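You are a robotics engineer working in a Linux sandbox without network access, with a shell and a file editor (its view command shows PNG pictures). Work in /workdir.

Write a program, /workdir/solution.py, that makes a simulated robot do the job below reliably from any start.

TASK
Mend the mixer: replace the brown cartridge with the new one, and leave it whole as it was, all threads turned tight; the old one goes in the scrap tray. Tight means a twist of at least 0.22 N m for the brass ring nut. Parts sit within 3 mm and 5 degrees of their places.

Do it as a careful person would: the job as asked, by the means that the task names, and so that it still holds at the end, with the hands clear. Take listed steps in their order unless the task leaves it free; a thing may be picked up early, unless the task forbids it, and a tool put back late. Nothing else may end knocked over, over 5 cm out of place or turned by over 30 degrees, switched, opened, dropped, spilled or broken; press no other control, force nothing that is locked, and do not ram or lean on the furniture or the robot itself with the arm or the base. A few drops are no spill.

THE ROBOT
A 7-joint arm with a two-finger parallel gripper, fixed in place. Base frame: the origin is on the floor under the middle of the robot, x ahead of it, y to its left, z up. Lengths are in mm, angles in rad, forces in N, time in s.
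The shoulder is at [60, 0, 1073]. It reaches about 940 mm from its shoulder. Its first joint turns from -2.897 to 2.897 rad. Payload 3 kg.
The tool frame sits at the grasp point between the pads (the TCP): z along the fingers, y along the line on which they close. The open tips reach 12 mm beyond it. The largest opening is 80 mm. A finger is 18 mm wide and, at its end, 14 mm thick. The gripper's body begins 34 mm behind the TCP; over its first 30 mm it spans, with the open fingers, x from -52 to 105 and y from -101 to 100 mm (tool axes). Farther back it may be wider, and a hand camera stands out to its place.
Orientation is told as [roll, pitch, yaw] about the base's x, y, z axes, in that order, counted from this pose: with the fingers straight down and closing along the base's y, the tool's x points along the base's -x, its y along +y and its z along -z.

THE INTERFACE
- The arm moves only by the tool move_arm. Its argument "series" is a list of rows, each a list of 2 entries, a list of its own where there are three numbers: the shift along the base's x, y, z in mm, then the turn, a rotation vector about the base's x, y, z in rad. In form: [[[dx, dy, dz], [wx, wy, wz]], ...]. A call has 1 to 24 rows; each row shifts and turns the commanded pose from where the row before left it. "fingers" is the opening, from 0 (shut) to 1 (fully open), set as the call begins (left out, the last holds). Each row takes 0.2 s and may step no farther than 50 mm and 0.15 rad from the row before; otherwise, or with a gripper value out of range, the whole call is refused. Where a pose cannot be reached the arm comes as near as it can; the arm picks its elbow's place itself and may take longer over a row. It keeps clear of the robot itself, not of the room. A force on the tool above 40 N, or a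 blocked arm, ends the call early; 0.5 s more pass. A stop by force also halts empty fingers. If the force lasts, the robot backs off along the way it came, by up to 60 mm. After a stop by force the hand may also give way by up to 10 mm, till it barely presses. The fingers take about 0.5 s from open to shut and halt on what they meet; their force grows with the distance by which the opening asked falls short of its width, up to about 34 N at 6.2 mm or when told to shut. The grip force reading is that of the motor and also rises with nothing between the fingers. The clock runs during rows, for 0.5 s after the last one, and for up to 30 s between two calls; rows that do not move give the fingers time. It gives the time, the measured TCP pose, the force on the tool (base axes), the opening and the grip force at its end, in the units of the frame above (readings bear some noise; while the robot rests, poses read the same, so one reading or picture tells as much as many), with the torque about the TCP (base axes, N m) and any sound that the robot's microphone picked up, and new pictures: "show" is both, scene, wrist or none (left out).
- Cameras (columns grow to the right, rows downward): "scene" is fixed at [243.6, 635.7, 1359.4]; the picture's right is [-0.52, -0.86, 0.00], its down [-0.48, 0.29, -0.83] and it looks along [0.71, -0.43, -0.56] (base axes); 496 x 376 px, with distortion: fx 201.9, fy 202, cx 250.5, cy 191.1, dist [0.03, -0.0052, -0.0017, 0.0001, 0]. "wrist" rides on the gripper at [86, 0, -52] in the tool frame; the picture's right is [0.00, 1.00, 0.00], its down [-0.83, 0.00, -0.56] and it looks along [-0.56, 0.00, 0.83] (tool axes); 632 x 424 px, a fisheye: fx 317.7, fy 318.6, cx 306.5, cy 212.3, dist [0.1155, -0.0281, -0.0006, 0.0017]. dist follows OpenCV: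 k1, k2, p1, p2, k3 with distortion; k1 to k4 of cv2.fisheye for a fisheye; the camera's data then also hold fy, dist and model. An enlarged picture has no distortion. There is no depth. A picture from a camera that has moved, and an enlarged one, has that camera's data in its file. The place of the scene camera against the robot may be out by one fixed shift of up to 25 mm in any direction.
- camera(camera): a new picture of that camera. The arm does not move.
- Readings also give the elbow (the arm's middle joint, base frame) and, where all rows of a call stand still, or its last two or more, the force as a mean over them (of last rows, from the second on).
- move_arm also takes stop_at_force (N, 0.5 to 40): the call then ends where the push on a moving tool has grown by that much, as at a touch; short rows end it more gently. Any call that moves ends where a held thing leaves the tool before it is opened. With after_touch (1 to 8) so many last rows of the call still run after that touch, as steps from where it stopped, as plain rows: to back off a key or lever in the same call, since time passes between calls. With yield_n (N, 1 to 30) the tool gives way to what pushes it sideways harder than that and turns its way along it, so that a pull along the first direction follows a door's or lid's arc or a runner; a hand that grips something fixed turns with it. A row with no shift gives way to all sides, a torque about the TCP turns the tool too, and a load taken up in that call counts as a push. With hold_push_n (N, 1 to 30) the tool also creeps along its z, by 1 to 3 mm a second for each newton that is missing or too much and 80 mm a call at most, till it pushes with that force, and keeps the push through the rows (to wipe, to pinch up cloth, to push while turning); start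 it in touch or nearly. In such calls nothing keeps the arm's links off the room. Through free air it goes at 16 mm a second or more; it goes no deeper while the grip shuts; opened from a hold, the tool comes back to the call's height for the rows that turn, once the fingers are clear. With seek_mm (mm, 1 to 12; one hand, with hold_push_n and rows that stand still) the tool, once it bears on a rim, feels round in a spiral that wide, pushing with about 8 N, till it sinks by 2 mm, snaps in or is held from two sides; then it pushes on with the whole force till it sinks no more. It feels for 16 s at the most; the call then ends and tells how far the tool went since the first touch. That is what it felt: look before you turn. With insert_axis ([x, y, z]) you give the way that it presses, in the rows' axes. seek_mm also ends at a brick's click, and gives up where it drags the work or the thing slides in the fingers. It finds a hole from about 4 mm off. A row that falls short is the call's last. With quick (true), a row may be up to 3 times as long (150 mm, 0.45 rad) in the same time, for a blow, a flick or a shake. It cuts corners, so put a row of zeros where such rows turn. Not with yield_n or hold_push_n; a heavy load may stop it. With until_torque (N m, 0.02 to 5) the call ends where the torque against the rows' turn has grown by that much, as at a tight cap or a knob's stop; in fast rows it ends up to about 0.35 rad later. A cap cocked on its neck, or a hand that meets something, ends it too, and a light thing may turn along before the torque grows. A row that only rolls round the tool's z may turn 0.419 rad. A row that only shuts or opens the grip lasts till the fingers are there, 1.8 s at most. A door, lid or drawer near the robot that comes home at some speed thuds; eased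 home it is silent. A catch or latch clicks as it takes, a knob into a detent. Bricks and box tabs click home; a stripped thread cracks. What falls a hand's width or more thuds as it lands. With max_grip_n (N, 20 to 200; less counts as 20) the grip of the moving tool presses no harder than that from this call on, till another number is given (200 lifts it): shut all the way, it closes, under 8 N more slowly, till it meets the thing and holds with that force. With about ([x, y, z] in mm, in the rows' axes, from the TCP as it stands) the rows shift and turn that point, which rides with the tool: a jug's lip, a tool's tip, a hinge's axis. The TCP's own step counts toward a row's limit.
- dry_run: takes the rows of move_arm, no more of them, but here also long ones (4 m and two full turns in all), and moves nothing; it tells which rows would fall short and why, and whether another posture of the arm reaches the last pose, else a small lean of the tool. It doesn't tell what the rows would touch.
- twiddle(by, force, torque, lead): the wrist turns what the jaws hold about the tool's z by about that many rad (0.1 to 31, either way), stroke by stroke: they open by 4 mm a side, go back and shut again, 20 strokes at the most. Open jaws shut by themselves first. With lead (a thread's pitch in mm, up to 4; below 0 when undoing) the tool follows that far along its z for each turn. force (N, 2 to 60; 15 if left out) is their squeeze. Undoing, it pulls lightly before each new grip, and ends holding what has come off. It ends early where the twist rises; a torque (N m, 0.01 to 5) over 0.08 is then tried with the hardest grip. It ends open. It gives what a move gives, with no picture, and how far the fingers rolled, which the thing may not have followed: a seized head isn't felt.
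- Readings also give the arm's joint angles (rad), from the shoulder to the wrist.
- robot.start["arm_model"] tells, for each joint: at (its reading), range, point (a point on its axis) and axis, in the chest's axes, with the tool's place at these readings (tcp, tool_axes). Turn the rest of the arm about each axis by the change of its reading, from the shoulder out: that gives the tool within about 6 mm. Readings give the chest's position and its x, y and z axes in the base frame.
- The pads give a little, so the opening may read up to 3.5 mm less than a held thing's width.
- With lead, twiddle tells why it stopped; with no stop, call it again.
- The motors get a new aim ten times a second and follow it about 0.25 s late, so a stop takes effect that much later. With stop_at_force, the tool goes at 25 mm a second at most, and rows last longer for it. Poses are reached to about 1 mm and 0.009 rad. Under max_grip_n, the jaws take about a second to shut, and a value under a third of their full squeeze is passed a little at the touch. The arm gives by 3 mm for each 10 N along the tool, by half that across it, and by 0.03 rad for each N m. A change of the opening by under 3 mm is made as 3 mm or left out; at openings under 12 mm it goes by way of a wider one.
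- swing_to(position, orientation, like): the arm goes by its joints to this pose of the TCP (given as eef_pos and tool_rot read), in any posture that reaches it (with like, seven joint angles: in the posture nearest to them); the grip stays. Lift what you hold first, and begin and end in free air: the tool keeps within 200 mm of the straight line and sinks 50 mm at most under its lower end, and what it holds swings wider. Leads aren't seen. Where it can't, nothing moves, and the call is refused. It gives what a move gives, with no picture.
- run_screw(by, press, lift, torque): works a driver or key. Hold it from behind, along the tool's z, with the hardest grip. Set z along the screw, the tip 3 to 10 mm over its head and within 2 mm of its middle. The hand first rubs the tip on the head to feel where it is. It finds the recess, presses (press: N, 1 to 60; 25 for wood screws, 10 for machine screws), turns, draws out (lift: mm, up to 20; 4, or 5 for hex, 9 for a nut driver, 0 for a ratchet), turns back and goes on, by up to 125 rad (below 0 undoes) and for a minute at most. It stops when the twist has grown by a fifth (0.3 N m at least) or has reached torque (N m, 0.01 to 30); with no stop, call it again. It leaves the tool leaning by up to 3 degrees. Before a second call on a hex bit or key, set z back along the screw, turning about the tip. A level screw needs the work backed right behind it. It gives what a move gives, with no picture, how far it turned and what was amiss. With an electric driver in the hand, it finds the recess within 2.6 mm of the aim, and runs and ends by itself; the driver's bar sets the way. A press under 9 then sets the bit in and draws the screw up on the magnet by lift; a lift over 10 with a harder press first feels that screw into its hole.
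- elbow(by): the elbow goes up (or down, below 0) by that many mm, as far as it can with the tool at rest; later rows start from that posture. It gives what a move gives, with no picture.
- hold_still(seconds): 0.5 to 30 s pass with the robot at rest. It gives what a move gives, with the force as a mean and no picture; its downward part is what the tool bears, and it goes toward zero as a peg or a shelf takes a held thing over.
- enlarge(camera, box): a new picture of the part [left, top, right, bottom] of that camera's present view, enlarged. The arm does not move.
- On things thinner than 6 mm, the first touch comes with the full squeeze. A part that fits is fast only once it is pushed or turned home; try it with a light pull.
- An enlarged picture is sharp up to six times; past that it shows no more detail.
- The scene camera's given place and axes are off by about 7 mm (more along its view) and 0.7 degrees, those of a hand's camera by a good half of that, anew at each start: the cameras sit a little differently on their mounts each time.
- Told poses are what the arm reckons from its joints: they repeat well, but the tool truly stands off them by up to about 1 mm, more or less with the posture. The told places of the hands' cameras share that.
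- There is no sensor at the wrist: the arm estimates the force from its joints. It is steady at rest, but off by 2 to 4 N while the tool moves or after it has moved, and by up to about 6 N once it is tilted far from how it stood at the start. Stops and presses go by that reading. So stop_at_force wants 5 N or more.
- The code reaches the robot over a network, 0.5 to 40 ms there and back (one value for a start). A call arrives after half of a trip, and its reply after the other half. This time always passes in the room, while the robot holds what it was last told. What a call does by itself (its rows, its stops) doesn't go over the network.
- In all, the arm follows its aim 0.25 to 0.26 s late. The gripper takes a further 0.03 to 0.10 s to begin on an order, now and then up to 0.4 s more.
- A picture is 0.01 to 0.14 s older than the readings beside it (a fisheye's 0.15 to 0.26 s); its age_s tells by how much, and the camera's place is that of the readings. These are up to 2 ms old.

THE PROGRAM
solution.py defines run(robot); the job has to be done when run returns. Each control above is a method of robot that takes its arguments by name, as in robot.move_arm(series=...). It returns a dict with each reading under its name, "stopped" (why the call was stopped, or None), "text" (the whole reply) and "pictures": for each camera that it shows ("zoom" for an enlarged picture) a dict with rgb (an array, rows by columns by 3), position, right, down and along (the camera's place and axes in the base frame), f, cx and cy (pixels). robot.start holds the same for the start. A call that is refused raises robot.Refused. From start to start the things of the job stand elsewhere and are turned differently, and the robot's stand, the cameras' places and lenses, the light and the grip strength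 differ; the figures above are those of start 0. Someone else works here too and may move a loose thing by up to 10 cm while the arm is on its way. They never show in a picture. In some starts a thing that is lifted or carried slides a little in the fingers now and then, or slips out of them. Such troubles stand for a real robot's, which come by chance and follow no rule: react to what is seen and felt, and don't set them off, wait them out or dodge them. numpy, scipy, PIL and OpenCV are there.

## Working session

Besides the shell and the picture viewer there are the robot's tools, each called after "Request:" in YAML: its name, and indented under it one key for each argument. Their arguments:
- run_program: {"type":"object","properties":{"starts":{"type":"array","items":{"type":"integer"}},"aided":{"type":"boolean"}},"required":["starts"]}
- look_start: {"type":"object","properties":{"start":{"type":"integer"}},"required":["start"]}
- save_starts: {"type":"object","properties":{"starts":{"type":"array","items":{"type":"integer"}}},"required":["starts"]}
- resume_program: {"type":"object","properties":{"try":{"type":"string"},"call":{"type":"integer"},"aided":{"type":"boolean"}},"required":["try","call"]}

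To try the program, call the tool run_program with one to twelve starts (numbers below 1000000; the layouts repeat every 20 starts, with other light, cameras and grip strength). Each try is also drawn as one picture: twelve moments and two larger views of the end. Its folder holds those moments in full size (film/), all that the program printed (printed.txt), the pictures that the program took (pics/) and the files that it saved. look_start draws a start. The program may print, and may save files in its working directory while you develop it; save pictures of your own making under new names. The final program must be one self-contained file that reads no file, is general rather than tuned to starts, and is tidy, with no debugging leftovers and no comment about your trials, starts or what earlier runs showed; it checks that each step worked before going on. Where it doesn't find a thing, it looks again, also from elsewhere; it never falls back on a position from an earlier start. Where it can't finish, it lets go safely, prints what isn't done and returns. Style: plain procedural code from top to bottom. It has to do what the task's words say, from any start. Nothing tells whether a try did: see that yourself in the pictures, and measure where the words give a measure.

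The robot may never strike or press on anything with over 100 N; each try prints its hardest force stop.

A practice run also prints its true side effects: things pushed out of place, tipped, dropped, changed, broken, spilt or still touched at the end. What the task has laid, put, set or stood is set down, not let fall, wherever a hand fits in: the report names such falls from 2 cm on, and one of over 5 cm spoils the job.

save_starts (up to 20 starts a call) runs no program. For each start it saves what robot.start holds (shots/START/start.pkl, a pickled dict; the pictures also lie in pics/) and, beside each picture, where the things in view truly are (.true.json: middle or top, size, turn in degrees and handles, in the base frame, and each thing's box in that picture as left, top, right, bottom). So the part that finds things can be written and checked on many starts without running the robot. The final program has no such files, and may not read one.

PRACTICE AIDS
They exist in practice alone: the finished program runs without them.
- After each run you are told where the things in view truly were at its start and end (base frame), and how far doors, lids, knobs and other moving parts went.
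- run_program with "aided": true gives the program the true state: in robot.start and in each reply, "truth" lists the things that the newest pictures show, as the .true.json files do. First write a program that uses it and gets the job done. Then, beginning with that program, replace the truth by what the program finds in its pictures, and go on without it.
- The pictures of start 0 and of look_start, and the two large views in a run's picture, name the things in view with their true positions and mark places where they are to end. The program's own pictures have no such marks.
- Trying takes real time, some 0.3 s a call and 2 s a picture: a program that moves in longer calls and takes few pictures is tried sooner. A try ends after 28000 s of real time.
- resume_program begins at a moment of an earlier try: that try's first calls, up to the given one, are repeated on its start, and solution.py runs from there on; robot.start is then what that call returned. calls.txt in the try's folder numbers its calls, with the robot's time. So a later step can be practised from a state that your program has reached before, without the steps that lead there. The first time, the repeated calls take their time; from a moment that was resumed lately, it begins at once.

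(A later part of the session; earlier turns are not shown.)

Request:
run_program:
  starts: [2000,2001,2002,2003,2004,2005,2006,2007,2008,2009]
  aided: false

```text
start 2000: the program ran to its end; ended at 662 s after 350 calls; force stops 0; side effects: none; picture: runs/041_start2000/film.png
truly, at the start (base frame, mm): cartridge middle [514.0, 381.0, 774.0], turned -85.0 degrees; chrome dome middle [655.0, 373.0, 830.0], turned -45.0 degrees; chrome lever middle [636.0, 353.0, 864.0], turned -45.0 degrees; scrap tray top [665.0, 218.0, 744.0], turned -16.0 degrees
truly, at the end (base frame, mm): chrome dome middle [655.0, 373.0, 830.0], turned -45.0 degrees; chrome lever middle [636.0, 353.0, 864.0], turned -45.0 degrees; brown cartridge middle [665.0, 219.0, 778.0], turned -70.0 degrees; scrap tray top [665.0, 218.0, 744.0], turned -16.0 degrees; scrap tray middle [665.0, 218.0, 753.0], turned -16.0 degrees; tap leaflet middle [718.0, 629.0, 873.0], turned -43.0 degrees
The mixer is mended and the old cartridge is in the scrap tray.

start 2001: the program ran to its end; ended at 724 s after 403 calls; force stops 0; side effects: none; picture: runs/041_start2001/film.png
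truly, at the start (base frame, mm): cartridge middle [436.0, 408.0, 774.0], turned -100.0 degrees; chrome dome middle [585.0, 444.0, 830.0], turned -45.0 degrees; chrome lever middle [565.0, 424.0, 864.0], turned -45.0 degrees; scrap tray top [609.0, 277.0, 744.0], turned -11.0 degrees; scrap tray middle [609.0, 277.0, 753.0], turned -11.0 degrees
truly, at the end (base frame, mm): chrome dome middle [585.0, 444.0, 830.0], turned -45.0 degrees; chrome lever middle [565.0, 424.0, 864.0], turned -44.0 degrees; brown cartridge middle [611.0, 277.0, 778.0], turned -63.0 degrees; scrap tray top [609.0, 277.0, 744.0], turned -11.0 degrees; tap leaflet middle [661.0, 633.0, 873.0], turned -32.0 degrees; scrap tray middle [609.0, 277.0, 753.0], turned -11.0 degrees
The mixer is mended and the old cartridge is in the scrap tray.

start 2002: the program ran to its end; ended at 722 s after 406 calls; force stops 1, the hardest at 40 N; side effects: none; picture: runs/041_start2002/film.png
truly, at the start (base frame, mm): cartridge middle [326.0, 290.0, 774.0], turned 60.0 degrees; chrome dome middle [479.0, 267.0, 830.0], turned -45.0 degrees; chrome lever middle [459.0, 247.0, 864.0], turned -45.0 degrees; scrap tray top [503.0, 86.0, 744.0], turned -53.0 degrees
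truly, at the end (base frame, mm): chrome dome middle [479.0, 267.0, 830.0], turned -45.0 degrees; chrome lever middle [459.0, 247.0, 864.0], turned -44.0 degrees; brown cartridge middle [505.0, 86.0, 778.0], turned -79.0 degrees; scrap tray top [503.0, 86.0, 744.0], turned -53.0 degrees; tap leaflet middle [637.0, 426.0, 873.0], turned -24.0 degrees; scrap tray middle [503.0, 86.0, 753.0], turned -53.0 degrees
The mixer is mended and the old cartridge is in the scrap tray.

start 2003: the program ran to its end; ended at 992 s after 552 calls; force stops 0; side effects: none; picture: runs/041_start2003/film.png
truly, at the start (base frame, mm): cartridge middle [379.0, 354.0, 774.0], turned 153.0 degrees; chrome dome middle [549.0, 338.0, 830.0], turned -45.0 degrees; chrome lever middle [530.0, 318.0, 864.0], turned -45.0 degrees; scrap tray top [701.0, 146.0, 744.0], turned -63.0 degrees; scrap tray middle [701.0, 146.0, 753.0], turned -63.0 degrees
truly, at the end (base frame, mm): chrome dome middle [549.0, 338.0, 830.0], turned -45.0 degrees; chrome lever middle [529.0, 318.0, 864.0], turned -45.0 degrees; brown cartridge middle [702.0, 146.0, 778.0], turned -77.0 degrees; scrap tray top [701.0, 146.0, 744.0], turned -63.0 degrees; tap leaflet middle [759.0, 475.0, 873.0], turned -41.0 degrees; scrap tray middle [701.0, 146.0, 753.0], turned -63.0 degrees
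The mixer is mended and the old cartridge is in the scrap tray.

start 2004: the program ran to its end; ended at 699 s after 367 calls; force stops 0; side effects: none; picture: runs/041_start2004/film.png
truly, at the start (base frame, mm): cartridge middle [355.0, 514.0, 774.0], turned 137.0 degrees; chrome dome middle [549.0, 408.0, 830.0], turned -45.0 degrees; chrome lever middle [530.0, 388.0, 864.0], turned -45.0 degrees; scrap tray top [592.0, 220.0, 744.0], turned -59.0 degrees
truly, at the end (base frame, mm): chrome dome middle [549.0, 408.0, 830.0], turned -45.0 degrees; chrome lever middle [530.0, 388.0, 864.0], turned -45.0 degrees; brown cartridge middle [594.0, 220.0, 778.0], turned -68.0 degrees; scrap tray top [592.0, 220.0, 744.0], turned -59.0 degrees; tap leaflet middle [763.0, 459.0, 873.0], turned -54.0 degrees; scrap tray middle [592.0, 220.0, 753.0], turned -59.0 degrees
The mixer is mended and the old cartridge is in the scrap tray.

start 2005: the program ran to its end; ended at 894 s after 455 calls; force stops 0; side effects: none; picture: runs/041_start2005/film.png
truly, at the start (base frame, mm): cartridge middle [470.0, 498.0, 774.0], turned -85.0 degrees; chrome dome middle [620.0, 408.0, 830.0], turned -45.0 degrees; chrome lever middle [600.0, 388.0, 864.0], turned -45.0 degrees; scrap tray top [755.0, 311.0, 744.0], turned -75.0 degrees
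truly, at the end (base frame, mm): chrome dome middle [620.0, 408.0, 830.0], turned -45.0 degrees; chrome lever middle [600.0, 388.0, 864.0], turned -45.0 degrees; brown cartridge middle [757.0, 311.0, 778.0], turned -66.0 degrees; scrap tray top [755.0, 311.0, 744.0], turned -75.0 degrees; scrap tray middle [755.0, 311.0, 753.0], turned -75.0 degrees; tap leaflet middle [737.0, 621.0, 873.0], turned -43.0 degrees
The mixer is mended and the old cartridge is in the scrap tray.

start 2006: the program ran to its end; ended at 692 s after 370 calls; force stops 0; side effects: none; picture: runs/041_start2006/film.png
truly, at the start (base frame, mm): cartridge middle [437.0, 560.0, 774.0], turned 28.0 degrees; chrome dome middle [549.0, 408.0, 830.0], turned -45.0 degrees; chrome lever middle [530.0, 388.0, 864.0], turned -45.0 degrees; scrap tray top [619.0, 257.0, 744.0], turned -24.0 degrees; scrap tray middle [619.0, 257.0, 753.0], turned -24.0 degrees
truly, at the end (base frame, mm): chrome dome middle [549.0, 408.0, 830.0], turned -45.0 degrees; chrome lever middle [530.0, 388.0, 864.0], turned -45.0 degrees; brown cartridge middle [621.0, 258.0, 778.0], turned -66.0 degrees; scrap tray top [619.0, 257.0, 744.0], turned -24.0 degrees; scrap tray middle [619.0, 257.0, 753.0], turned -24.0 degrees; tap leaflet middle [698.0, 608.0, 873.0], turned -52.0 degrees
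The mixer is mended and the old cartridge is in the scrap tray.

start 2007: the program ran to its end; ended at 684 s after 385 calls; force stops 0; side effects: none; picture: runs/041_start2007/film.png
truly, at the start (base frame, mm): cartridge middle [511.0, 275.0, 774.0], turned 14.0 degrees; chrome dome middle [655.0, 302.0, 830.0], turned -45.0 degrees; chrome lever middle [636.0, 282.0, 864.0], turned -45.0 degrees; scrap tray top [683.0, 165.0, 744.0], turned -80.0 degrees
truly, at the end (base frame, mm): chrome dome middle [655.0, 302.0, 830.0], turned -44.0 degrees; chrome lever middle [636.0, 282.0, 864.0], turned -45.0 degrees; brown cartridge middle [685.0, 165.0, 778.0], turned -75.0 degrees; scrap tray top [683.0, 165.0, 744.0], turned -80.0 degrees; scrap tray middle [683.0, 165.0, 753.0], turned -80.0 degrees; tap leaflet middle [874.0, 482.0, 873.0], turned -32.0 degrees
The mixer is mended and the old cartridge is in the scrap tray.

start 2008: the program ran to its end; ended at 675 s after 364 calls; force stops 0; side effects: none; picture: runs/041_start2008/film.png
truly, at the start (base frame, mm): cartridge middle [522.0, 394.0, 774.0], turned 125.0 degrees; chrome dome middle [655.0, 373.0, 830.0], turned -45.0 degrees; chrome lever middle [636.0, 353.0, 864.0], turned -45.0 degrees; scrap tray top [749.0, 248.0, 744.0], turned -58.0 degrees
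truly, at the end (base frame, mm): chrome dome middle [655.0, 373.0, 830.0], turned -45.0 degrees; chrome lever middle [636.0, 353.0, 864.0], turned -45.0 degrees; brown cartridge middle [751.0, 247.0, 778.0], turned -70.0 degrees; scrap tray top [749.0, 248.0, 744.0], turned -58.0 degrees; scrap tray middle [749.0, 248.0, 753.0], turned -58.0 degrees; tap leaflet middle [882.0, 551.0, 873.0], turned -36.0 degrees
The mixer is mended and the old cartridge is in the scrap tray.

start 2009: the program ran to its end; ended at 862 s after 470 calls; force stops 0; side effects: none; picture: runs/041_start2009/film.png
truly, at the start (base frame, mm): cartridge middle [498.0, 403.0, 774.0], turned -18.0 degrees; chrome dome middle [691.0, 267.0, 830.0], turned -45.0 degrees; chrome lever middle [671.0, 247.0, 864.0], turned -45.0 degrees; scrap tray top [793.0, 9.0, 744.0], turned -41.0 degrees
truly, at the end (base frame, mm): chrome dome middle [691.0, 267.0, 830.0], turned -45.0 degrees; chrome lever middle [671.0, 247.0, 864.0], turned -45.0 degrees; brown cartridge middle [793.0, 9.0, 778.0], turned -89.0 degrees; scrap tray top [793.0, 9.0, 744.0], turned -41.0 degrees; scrap tray middle [793.0, 9.0, 753.0], turned -41.0 degrees; tap leaflet middle [1009.0, 420.0, 873.0], turned -38.0 degrees
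The mixer is mended and the old cartridge is in the scrap tray.
```

View /workdir/runs/041_start2003/film.png

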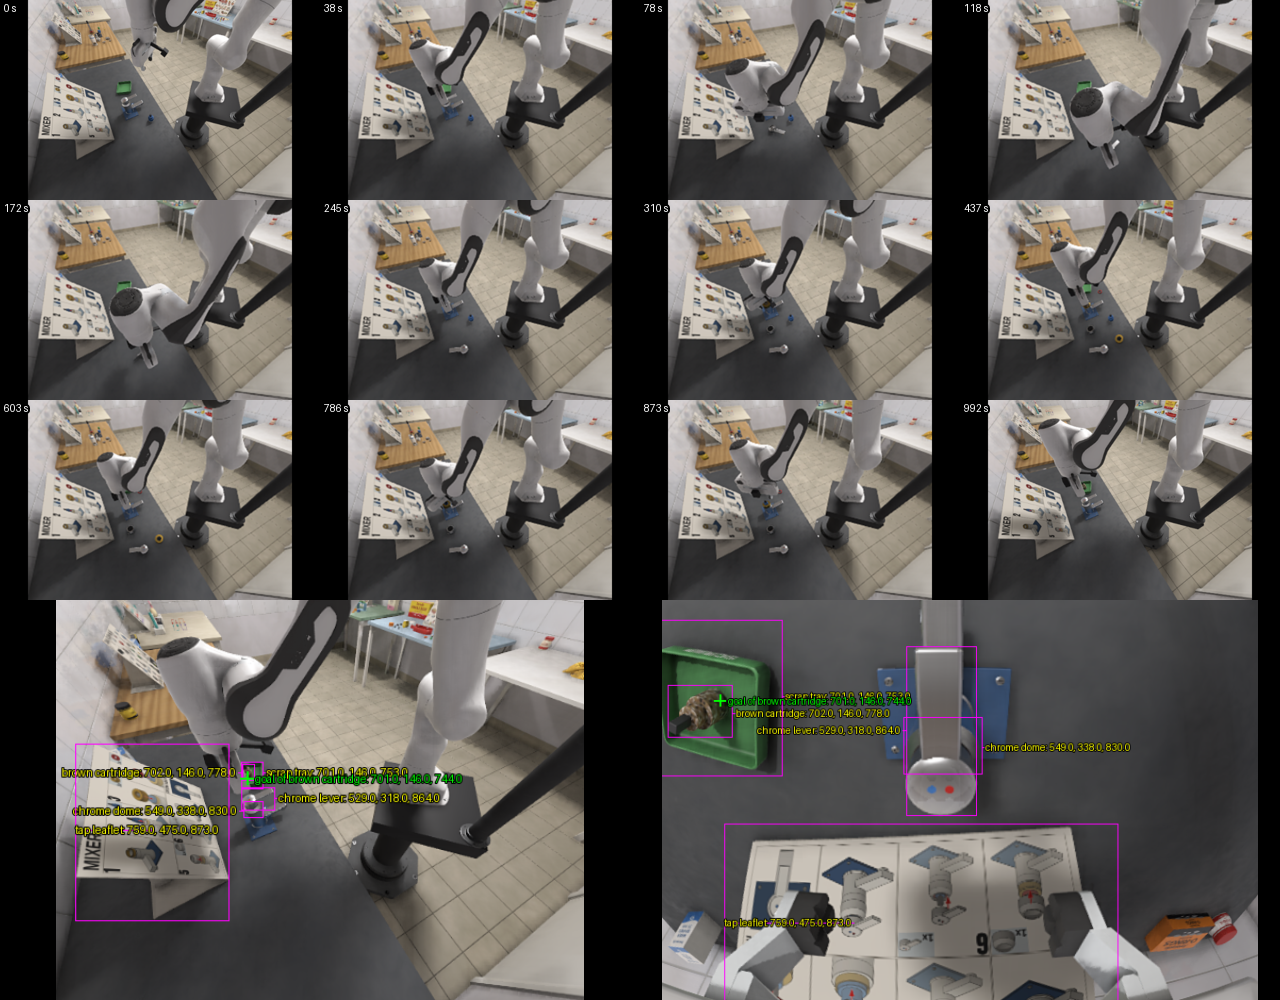

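```bash
cd /workdir; cp solution.py dev/keep/solution_041_final.py; ls runs/041_start2003 runs/041_start2003/film; ls runs/041_start2003/pics | head -5; for r in runs/041_*; do echo $r $(awk '{print $4}' $r/calls.txt | sort | uniq -c | tr '\n' ' '); done; head -5 runs/041_start2003/calls.txt
```

```text
runs/041_start2003:
calls.txt
film
film.png
pics
printed.txt
solution.py

runs/041_start2003/film:
00_0s.png
01_38s.png
02_78s.png
03_118s.png
04_172s.png
05_245s.png
06_310s.png
07_437s.png
08_603s.png
09_786s.png
10_873s.png
11_992s.png
000_scene.json
000_scene.png
000_wrist.json
000_wrist.png
002_wrist.json
runs/041_start2000 7 camera 37 enlarge 306 move_arm
runs/041_start2001 6 camera 39 enlarge 358 move_arm
runs/041_start2002 6 camera 37 enlarge 363 move_arm
runs/041_start2003 7 camera 4 dry_run 50 enlarge 491 move_arm
runs/041_start2004 7 camera 37 enlarge 323 move_arm
runs/041_start2005 7 camera 3 dry_run 45 enlarge 400 move_arm
runs/041_start2006 7 camera 41 enlarge 322 move_arm
runs/041_start2007 6 camera 35 enlarge 344 move_arm
runs/041_start2008 6 camera 35 enlarge 323 move_arm
runs/041_start2009 8 camera 13 dry_run 48 enlarge 401 move_arm
1 2.0 s move_arm
2 2.0 s camera
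3 3.1 s move_arm
4 3.1 s enlarge
5 5.0 s move_arm
```

```bash
cd /workdir && cat runs/041_start2003/pics/004*.json | head -c 600; echo; cat > dev/sheet.py <<'EOF'
import sys,glob,cv2,numpy as np,os
rows=[]
for run in sys.argv[2:]:
    fs=sorted(glob.glob(f'runs/{run}/pics/*.png'))
    fs=[f for f in fs if int(os.path.basename(f)[:3])>int(sys.argv[1])]
    ims=[]
    for f in fs:
        im=cv2.imread(f)[::-1,::-1]; im=np.ascontiguousarray(cv2.resize(im,(124,124),interpolation=cv2.INTER_AREA))
        cv2.putText(im,run[-2:]+':'+os.path.basename(f)[:3],(2,12),0,.42,(0,255,255),1); ims.append(im)
    while len(ims)%12: ims.append(np.zeros((124,124,3),np.uint8))
    rows+=[np.hstack(ims[i:i+12]) for i in range(0,len(ims),12)]
cv2.imwrite('/tmp/m.png',np.vstack(rows))
EOF
python dev/sheet.py 26 041_start2003 041_start2005 041_start2009
```

```text
{"position": [303.1, 165.4, 1110.6], "right": [-0.5607, 0.8281, 0.0011], "down": [0.684, 0.4623, 0.5642], "along": [0.4666, 0.3171, -0.8257], "f": 819.6, "cx": 323.5, "cy": 144.3, "age_s": 0.217}
```

View /tmp/m.png

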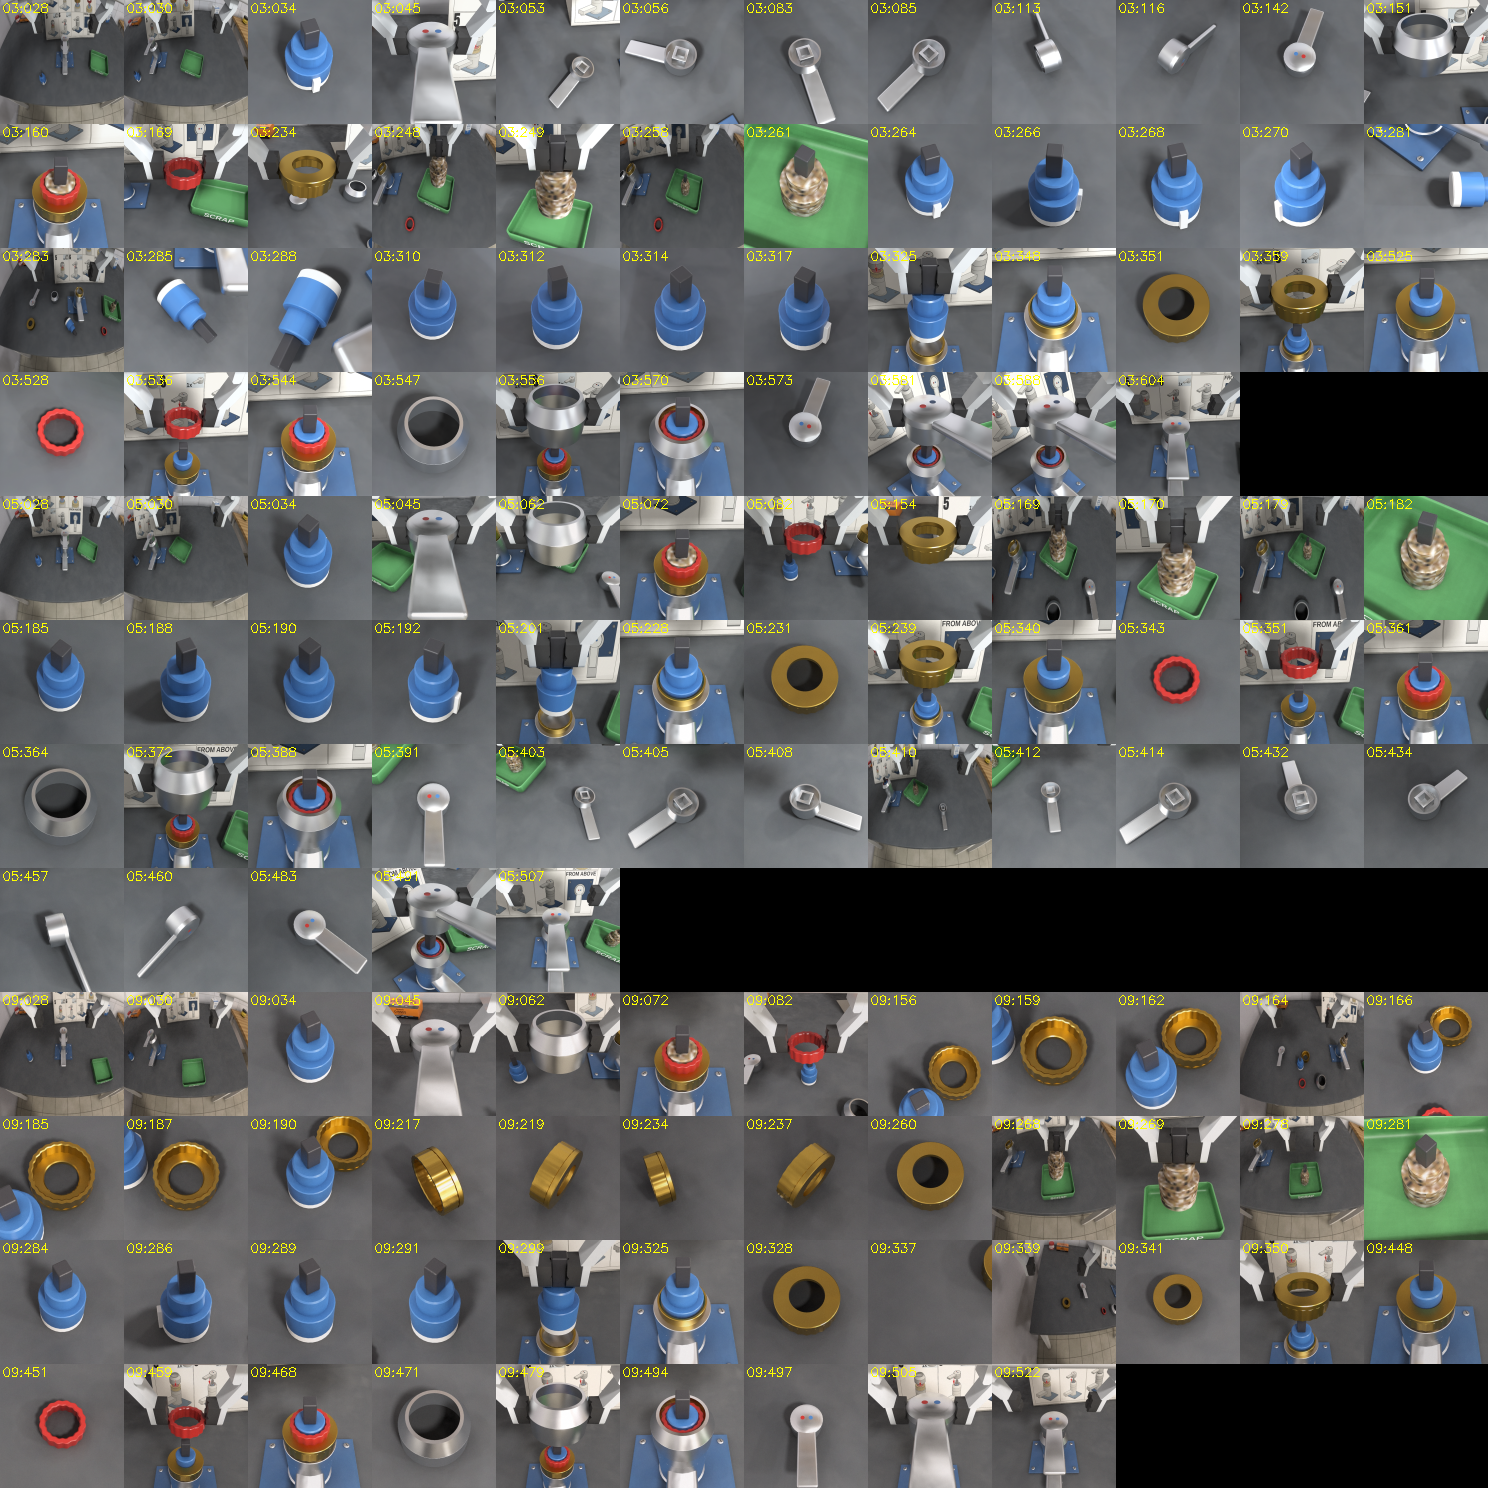

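```bash
cd /workdir && python dev/sheet.py 33 041_start2000 041_start2001 041_start2002 041_start2004 && cp /tmp/m.png /tmp/m1.png && python dev/sheet.py 33 041_start2006 041_start2007 041_start2008 && cp /tmp/m.png /tmp/m2.png
```

```text
(no output)
```

View /tmp/m1.png

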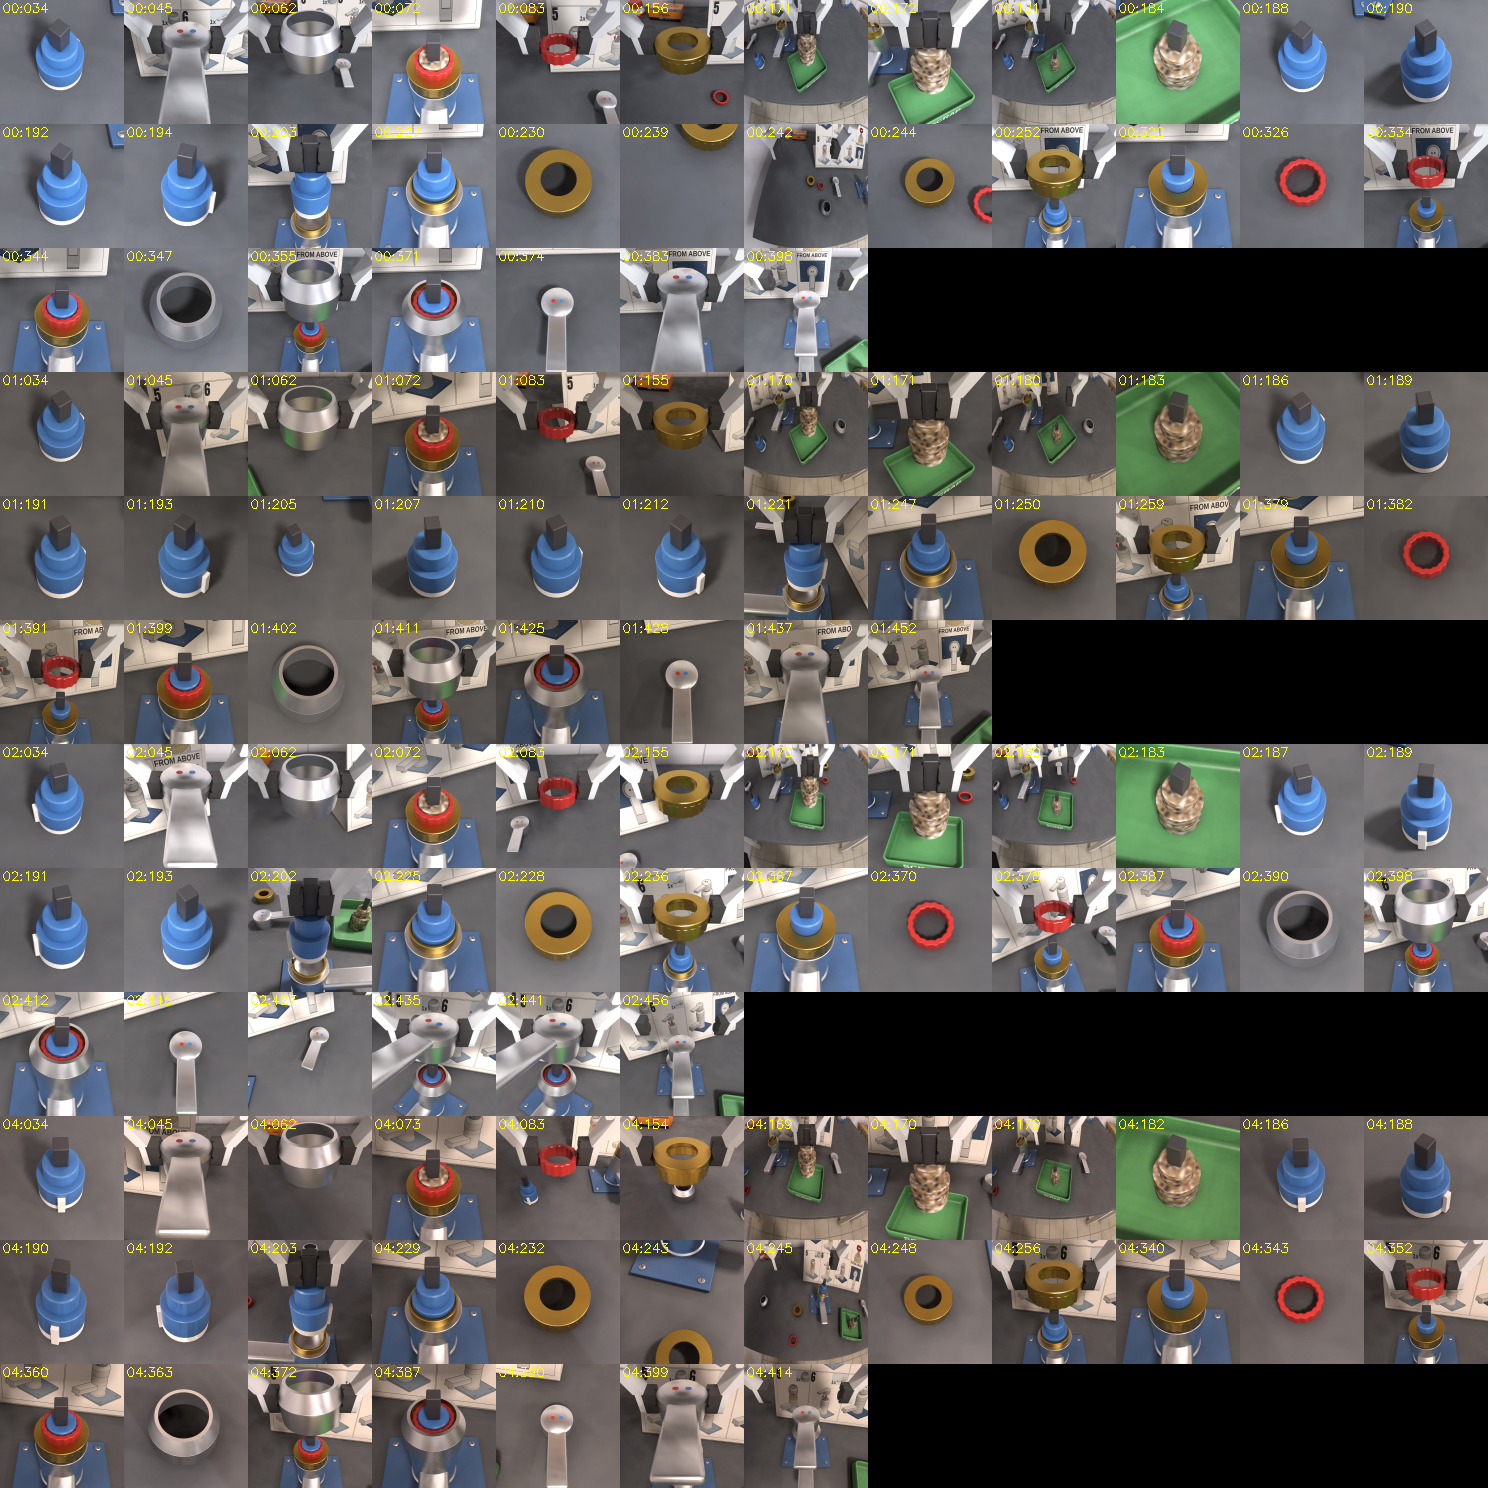

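View /tmp/m2.png

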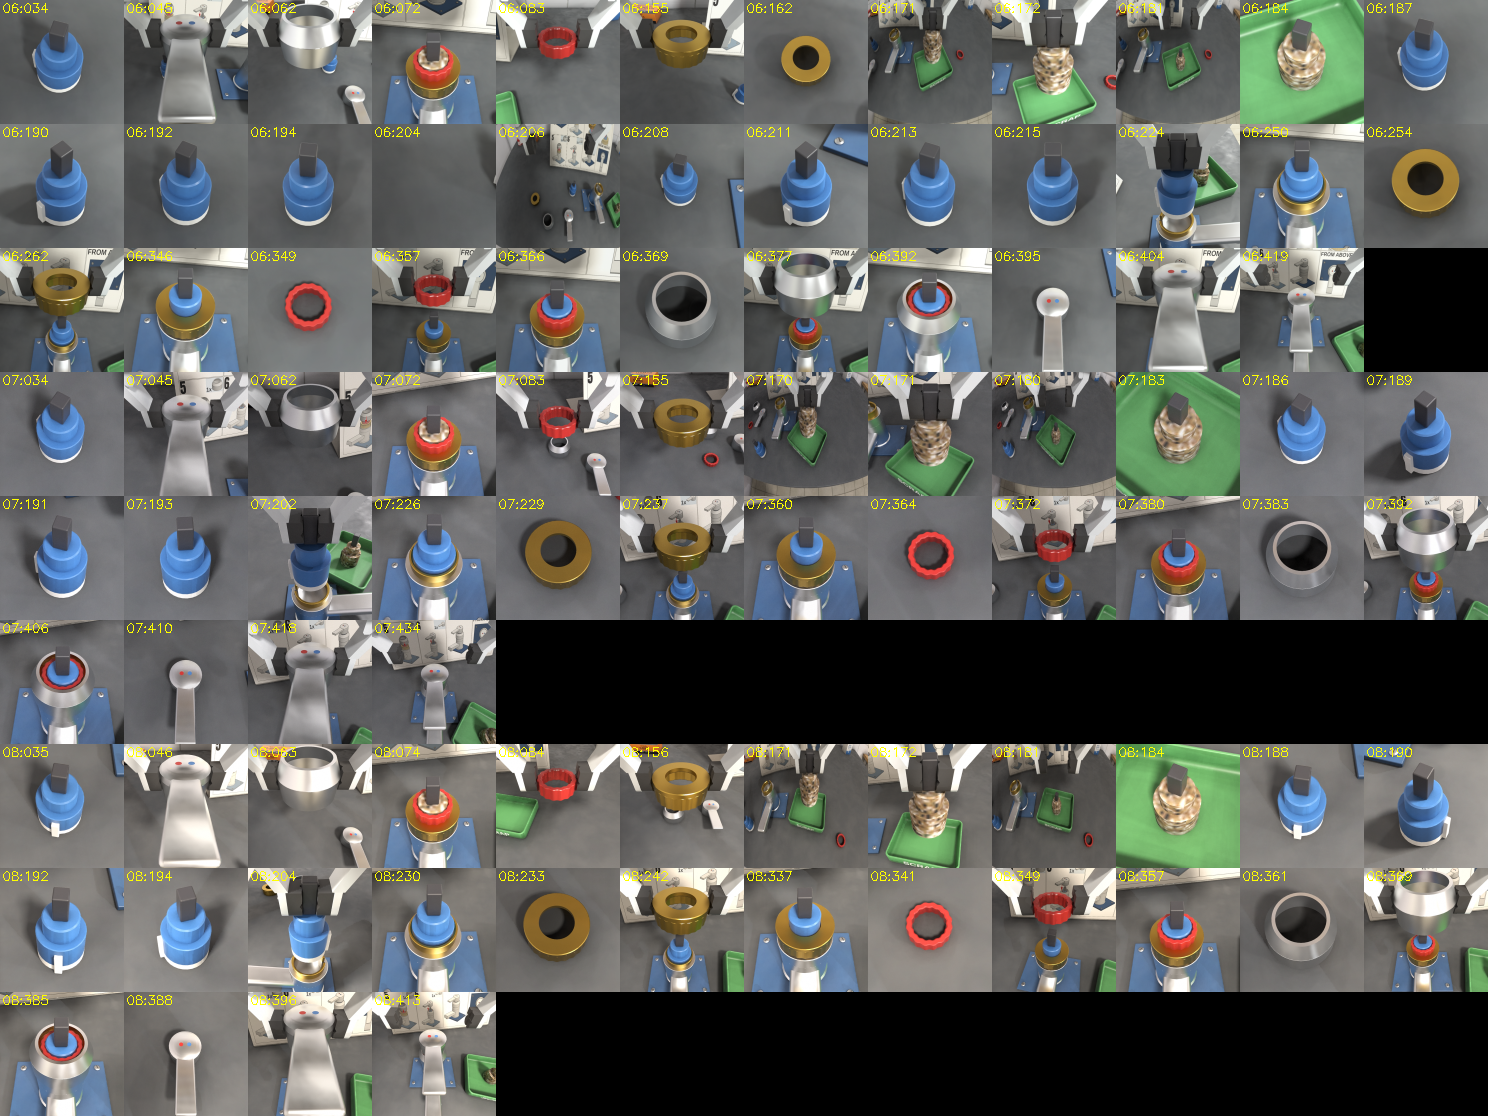

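Request:
run_program:
  starts: [2010,2011,2012,2013,2014,2015,2016,2017,2018,2019]
  aided: false

```text
start 2010: the program ran to its end; ended at 678 s after 376 calls; force stops 1, the hardest at 40 N; side effects: none; picture: runs/042_start2010/film.png
truly, at the start (base frame, mm): cartridge middle [472.0, 125.0, 774.0], turned -96.0 degrees; chrome dome middle [627.0, -150.0, 830.0], turned -90.0 degrees; chrome lever middle [599.0, -150.0, 864.0], turned -90.0 degrees; scrap tray top [611.0, -376.0, 744.0], turned -85.0 degrees
truly, at the end (base frame, mm): chrome dome middle [627.0, -150.0, 830.0], turned -91.0 degrees; chrome lever middle [599.0, -150.0, 864.0], turned -90.0 degrees; brown cartridge middle [613.0, -377.0, 778.0], turned -124.0 degrees; scrap tray top [611.0, -376.0, 744.0], turned -85.0 degrees; tap leaflet middle [873.0, -243.0, 873.0], turned -83.0 degrees; scrap tray middle [611.0, -376.0, 753.0], turned -85.0 degrees
The mixer is mended and the old cartridge is in the scrap tray.

start 2011: the program ran to its end; ended at 649 s after 363 calls; force stops 0; side effects: none; picture: runs/042_start2011/film.png
truly, at the start (base frame, mm): cartridge middle [291.0, 324.0, 774.0], turned -35.0 degrees; chrome dome middle [479.0, 337.0, 830.0], turned -45.0 degrees; chrome lever middle [459.0, 318.0, 864.0], turned -45.0 degrees; scrap tray top [558.0, 179.0, 744.0], turned -51.0 degrees
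truly, at the end (base frame, mm): chrome dome middle [479.0, 337.0, 830.0], turned -45.0 degrees; chrome lever middle [459.0, 318.0, 864.0], turned -45.0 degrees; brown cartridge middle [559.0, 179.0, 778.0], turned -70.0 degrees; scrap tray top [558.0, 179.0, 744.0], turned -51.0 degrees; tap leaflet middle [574.0, 567.0, 873.0], turned -24.0 degrees; scrap tray middle [558.0, 179.0, 753.0], turned -51.0 degrees
The mixer is mended and the old cartridge is in the scrap tray.

start 2012: the program ran to its end; ended at 674 s after 385 calls; force stops 0; side effects: none; picture: runs/042_start2012/film.png
truly, at the start (base frame, mm): cartridge middle [633.0, -64.0, 774.0], turned -168.0 degrees; chrome dome middle [677.0, -300.0, 830.0], turned -90.0 degrees; chrome lever middle [649.0, -300.0, 864.0], turned -90.0 degrees; scrap tray top [729.0, -514.0, 744.0], turned -110.0 degrees
truly, at the end (base frame, mm): chrome dome middle [677.0, -300.0, 830.0], turned -90.0 degrees; chrome lever middle [649.0, -300.0, 864.0], turned -90.0 degrees; brown cartridge middle [706.0, -497.0, 778.0], turned -127.0 degrees; scrap tray top [729.0, -514.0, 744.0], turned -110.0 degrees; scrap tray middle [729.0, -514.0, 753.0], turned -110.0 degrees; tap leaflet middle [963.0, -349.0, 873.0], turned -85.0 degrees
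The mixer is mended and the old cartridge is in the scrap tray.

start 2013: the program ran to its end; ended at 693 s after 375 calls; force stops 0; side effects: none; picture: runs/042_start2013/film.png
truly, at the start (base frame, mm): cartridge middle [428.0, 503.0, 774.0], turned -136.0 degrees; chrome dome middle [549.0, 267.0, 830.0], turned -45.0 degrees; chrome lever middle [530.0, 247.0, 864.0], turned -45.0 degrees; scrap tray top [638.0, 95.0, 744.0], turned -74.0 degrees
truly, at the end (base frame, mm): chrome dome middle [549.0, 267.0, 830.0], turned -45.0 degrees; chrome lever middle [530.0, 247.0, 864.0], turned -45.0 degrees; brown cartridge middle [640.0, 95.0, 778.0], turned -81.0 degrees; scrap tray top [638.0, 95.0, 744.0], turned -74.0 degrees; scrap tray middle [638.0, 95.0, 753.0], turned -74.0 degrees; tap leaflet middle [812.0, 357.0, 873.0], turned -55.0 degrees
The mixer is mended and the old cartridge is in the scrap tray.

start 2014: the program ran to its end; ended at 595 s after 259 calls; force stops 0; side effects: none; picture: runs/042_start2014/film.png
truly, at the start (base frame, mm): cartridge middle [469.0, 107.0, 774.0], turned 127.0 degrees; chrome dome middle [514.0, 231.0, 830.0], turned -45.0 degrees; chrome lever middle [494.0, 211.0, 864.0], turned -45.0 degrees; scrap tray top [649.0, 123.0, 744.0], turned -43.0 degrees; tap leaflet middle [691.0, 417.0, 873.0], turned -26.0 degrees
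truly, at the end (base frame, mm): cartridge middle [469.0, 107.0, 774.0], turned 127.0 degrees; red limit ring middle [605.0, 5.0, 745.0], turned -45.0 degrees; brass ring nut middle [277.0, 311.0, 748.0], turned -100.0 degrees; chrome dome middle [333.0, 390.0, 756.0], turned -45.0 degrees; chrome lever middle [392.0, 314.0, 756.0], turned -45.0 degrees; brown cartridge middle [637.0, 288.0, 758.0], turned 114.0 degrees; scrap tray top [656.0, 161.0, 744.0], turned -46.0 degrees; tap leaflet middle [691.0, 417.0, 873.0], turned -26.0 degrees; scrap tray middle [656.0, 161.0, 753.0], turned -46.0 degrees
Stopped because the old cartridge lies where the hand cannot get at it. Not done: scrap the old cartridge, put on the new cartridge, put on the nut, put on the ring, put on the dome, put on the lever.

start 2015: the program ran to its end; ended at 679 s after 387 calls; force stops 0; side effects: none; picture: runs/042_start2015/film.png
truly, at the start (base frame, mm): cartridge middle [348.0, 468.0, 774.0], turned 98.0 degrees; chrome dome middle [300.0, 577.0, 830.0], turned 0.0 degrees; chrome lever middle [300.0, 549.0, 864.0], turned 0.0 degrees; scrap tray top [476.0, 584.0, 744.0], turned -9.0 degrees; scrap tray middle [476.0, 584.0, 753.0], turned -9.0 degrees
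truly, at the end (base frame, mm): chrome dome middle [300.0, 577.0, 830.0], turned -1.0 degrees; chrome lever middle [300.0, 549.0, 864.0], turned 0.0 degrees; brown cartridge middle [477.0, 586.0, 778.0], turned -36.0 degrees; scrap tray top [476.0, 584.0, 744.0], turned -9.0 degrees; scrap tray middle [476.0, 584.0, 753.0], turned -9.0 degrees; tap leaflet middle [317.0, 909.0, 873.0], turned 7.0 degrees
The mixer is mended and the old cartridge is in the scrap tray.

start 2016: the program ran to its end; ended at 697 s after 387 calls; force stops 0; side effects: none; picture: runs/042_start2016/film.png
truly, at the start (base frame, mm): cartridge middle [564.0, 456.0, 774.0], turned 92.0 degrees; chrome dome middle [691.0, 338.0, 830.0], turned -45.0 degrees; chrome lever middle [671.0, 318.0, 864.0], turned -45.0 degrees; scrap tray top [801.0, 202.0, 744.0], turned -35.0 degrees
truly, at the end (base frame, mm): chrome dome middle [691.0, 338.0, 830.0], turned -45.0 degrees; chrome lever middle [671.0, 318.0, 864.0], turned -44.0 degrees; brown cartridge middle [800.0, 198.0, 778.0], turned -75.0 degrees; scrap tray top [801.0, 202.0, 744.0], turned -35.0 degrees; scrap tray middle [801.0, 202.0, 753.0], turned -35.0 degrees; tap leaflet middle [908.0, 453.0, 873.0], turned -31.0 degrees
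The mixer is mended and the old cartridge is in the scrap tray.

start 2017: the program ran to its end; ended at 686 s after 369 calls; force stops 0; side effects: none; picture: runs/042_start2017/film.png
truly, at the start (base frame, mm): cartridge middle [578.0, 429.0, 774.0], turned -22.0 degrees; chrome dome middle [655.0, 302.0, 830.0], turned -45.0 degrees; chrome lever middle [636.0, 282.0, 864.0], turned -45.0 degrees; scrap tray top [804.0, 159.0, 744.0], turned -58.0 degrees
truly, at the end (base frame, mm): chrome dome middle [655.0, 302.0, 830.0], turned -45.0 degrees; chrome lever middle [636.0, 282.0, 864.0], turned -45.0 degrees; brown cartridge middle [805.0, 160.0, 778.0], turned -78.0 degrees; scrap tray top [804.0, 159.0, 744.0], turned -58.0 degrees; tap leaflet middle [889.0, 350.0, 873.0], turned -49.0 degrees; scrap tray middle [804.0, 159.0, 753.0], turned -58.0 degrees
The mixer is mended and the old cartridge is in the scrap tray.

start 2018: the program ran to its end; ended at 648 s after 345 calls; force stops 0; side effects: none; picture: runs/042_start2018/film.png
truly, at the start (base frame, mm): cartridge middle [455.0, 462.0, 774.0], turned -179.0 degrees; chrome dome middle [585.0, 373.0, 830.0], turned -45.0 degrees; chrome lever middle [565.0, 353.0, 864.0], turned -45.0 degrees; scrap tray top [749.0, 235.0, 744.0], turned -62.0 degrees
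truly, at the end (base frame, mm): chrome dome middle [585.0, 373.0, 830.0], turned -45.0 degrees; chrome lever middle [565.0, 353.0, 864.0], turned -45.0 degrees; brown cartridge middle [752.0, 236.0, 778.0], turned -71.0 degrees; scrap tray top [749.0, 235.0, 744.0], turned -62.0 degrees; scrap tray middle [749.0, 235.0, 753.0], turned -62.0 degrees; tap leaflet middle [747.0, 604.0, 873.0], turned -53.0 degrees
The mixer is mended and the old cartridge is in the scrap tray.

start 2019: the program ran to its end; ended at 668 s after 365 calls; force stops 0; side effects: none; picture: runs/042_start2019/film.png
truly, at the start (base frame, mm): cartridge middle [387.0, 262.0, 774.0], turned 140.0 degrees; chrome dome middle [514.0, 231.0, 830.0], turned -45.0 degrees; chrome lever middle [494.0, 212.0, 864.0], turned -45.0 degrees; scrap tray top [691.0, 144.0, 744.0], turned -51.0 degrees; scrap tray middle [691.0, 144.0, 753.0], turned -51.0 degrees
truly, at the end (base frame, mm): chrome dome middle [514.0, 231.0, 830.0], turned -45.0 degrees; chrome lever middle [494.0, 212.0, 864.0], turned -45.0 degrees; brown cartridge middle [693.0, 145.0, 778.0], turned -78.0 degrees; scrap tray top [691.0, 144.0, 744.0], turned -51.0 degrees; scrap tray middle [691.0, 144.0, 753.0], turned -51.0 degrees; tap leaflet middle [726.0, 458.0, 873.0], turned -61.0 degrees
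The mixer is mended and the old cartridge is in the scrap tray.
```

View /workdir/runs/042_start2014/film.png

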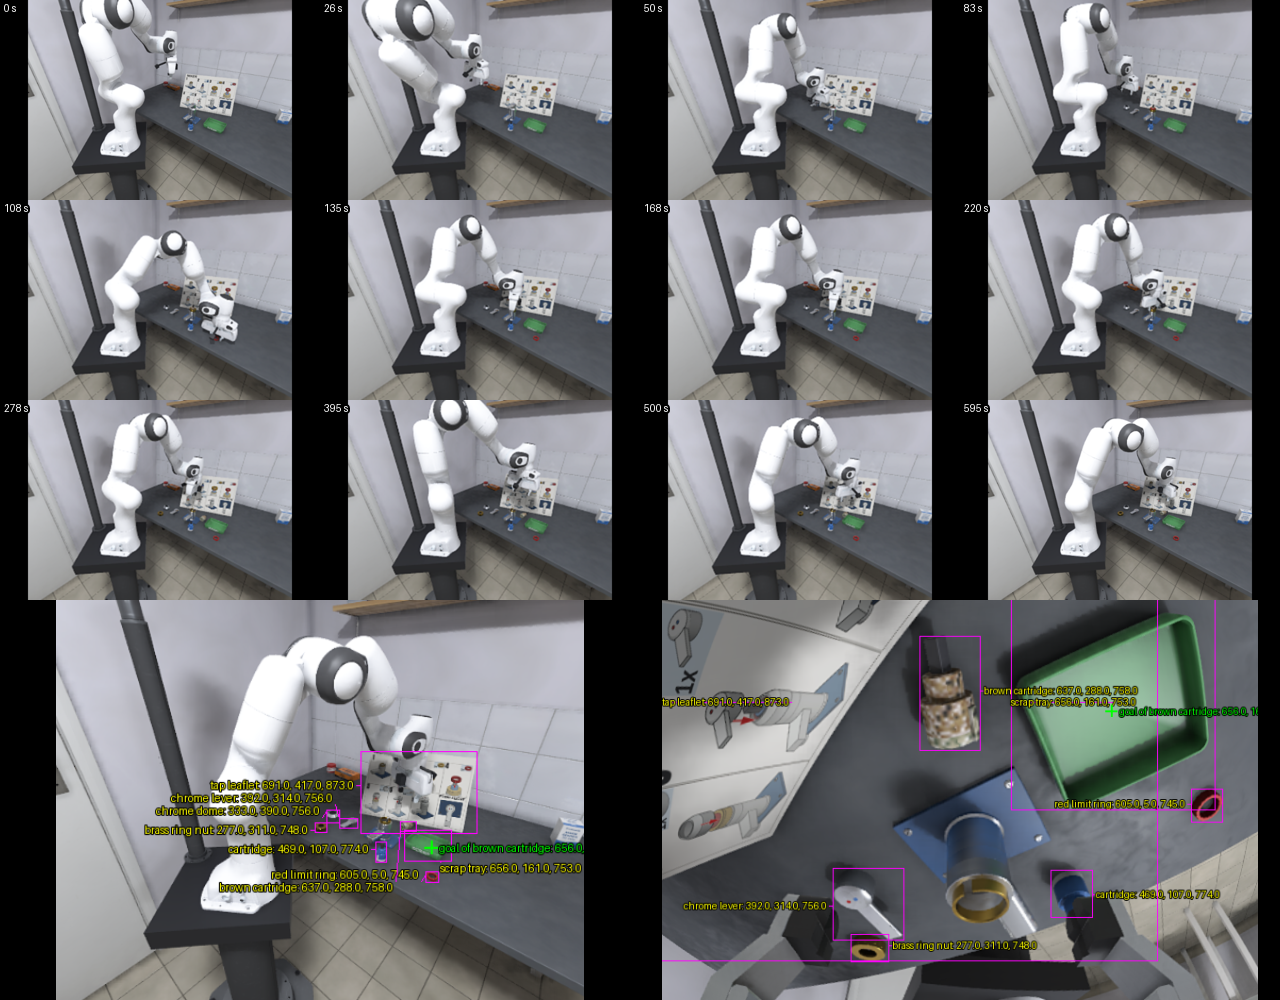

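```bash
cd /workdir; python dev/sheet.py 26 042_start2014; sed -n '130,270p' runs/042_start2014/calls.txt | awk '{printf "%s:%s:%s ", $1,$2,substr($4,1,3)}'; for r in runs/042_*; do echo $r $(awk '{print $4}' $r/calls.txt | sort | uniq -c | tr '\n' ' '); done
```

```text
130:257.2:mov 131:258.3:mov 132:260.6:mov 133:262.3:mov 134:264.9:mov 135:265.6:mov 136:266.9:mov 137:266.9:cam 138:268.2:mov 139:269.4:mov 140:269.4:enl 141:274.3:mov 142:274.3:cam 143:277.6:mov 144:277.7:enl 145:286.3:mov 146:287.3:mov 147:287.3:enl 148:294.0:mov 149:294.0:enl 150:297.9:dry 151:300.1:mov 152:301.6:mov 153:304.3:mov 154:306.6:mov 155:309.5:mov 156:310.3:mov 157:311.8:mov 158:313.3:mov 159:314.6:mov 160:315.7:mov 161:316.9:mov 162:316.9:enl 163:322.8:mov 164:322.8:enl 165:327.7:dry 166:329.9:mov 167:331.4:mov 168:334.1:mov 169:336.4:mov 170:339.3:mov 171:340.1:mov 172:341.6:mov 173:343.1:mov 174:344.6:mov 175:345.7:mov 176:349.3:mov 177:349.3:enl 178:355.4:mov 179:355.4:enl 180:369.0:dry 181:370.2:mov 182:371.7:mov 183:374.4:mov 184:376.7:mov 185:379.7:mov 186:380.4:mov 187:381.9:mov 188:383.4:mov 189:384.8:mov 190:385.9:mov 191:388.0:mov 192:388.0:enl 193:395.4:mov 194:395.4:cam 195:398.8:mov 196:398.8:enl 197:406.0:mov 198:406.0:enl 199:416.1:dry 200:420.9:mov 201:422.4:mov 202:425.4:mov 203:427.9:mov 204:430.8:mov 205:431.5:mov 206:433.1:mov 207:434.6:mov 208:435.9:mov 209:437.0:mov 210:438.3:mov 211:438.4:enl 212:445.4:mov 213:445.4:enl 214:451.5:dry 215:456.2:mov 216:458.1:mov 217:461.1:mov 218:463.4:mov 219:466.3:mov 220:467.0:mov 221:468.5:mov 222:470.1:mov 223:471.4:mov 224:472.9:mov 225:476.4:mov 226:476.4:enl 227:482.4:mov 228:482.4:enl 229:499.6:dry 230:504.9:mov 231:506.8:mov 232:509.8:mov 233:512.3:mov 234:515.2:mov 235:515.9:mov 236:517.4:mov 237:519.0:mov 238:520.3:mov 239:521.8:mov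 240:525.9:mov 241:525.9:enl 242:532.1:mov 243:532.2:enl 244:547.1:dry 245:548.2:mov 246:549.7:mov 247:552.7:mov 248:555.0:mov 249:557.9:mov 250:558.6:mov 251:560.1:mov 252:561.7:mov 253:563.0:mov 254:564.1:mov 255:566.2:mov 256:566.2:enl 257:571.8:mov 258:571.9:enl 259:594.6:mov runs/042_start2010 6 camera 35 enlarge 335 move_arm
runs/042_start2011 6 camera 35 enlarge 322 move_arm
runs/042_start2012 11 camera 41 enlarge 333 move_arm
runs/042_start2013 7 camera 42 enlarge 326 move_arm
runs/042_start2014 7 camera 7 dry_run 34 enlarge 211 move_arm
runs/042_start2015 6 camera 35 enlarge 346 move_arm
runs/042_start2016 8 camera 46 enlarge 333 move_arm
runs/042_start2017 8 camera 41 enlarge 320 move_arm
runs/042_start2018 6 camera 35 enlarge 304 move_arm
runs/042_start2019 6 camera 36 enlarge 323 move_arm
```

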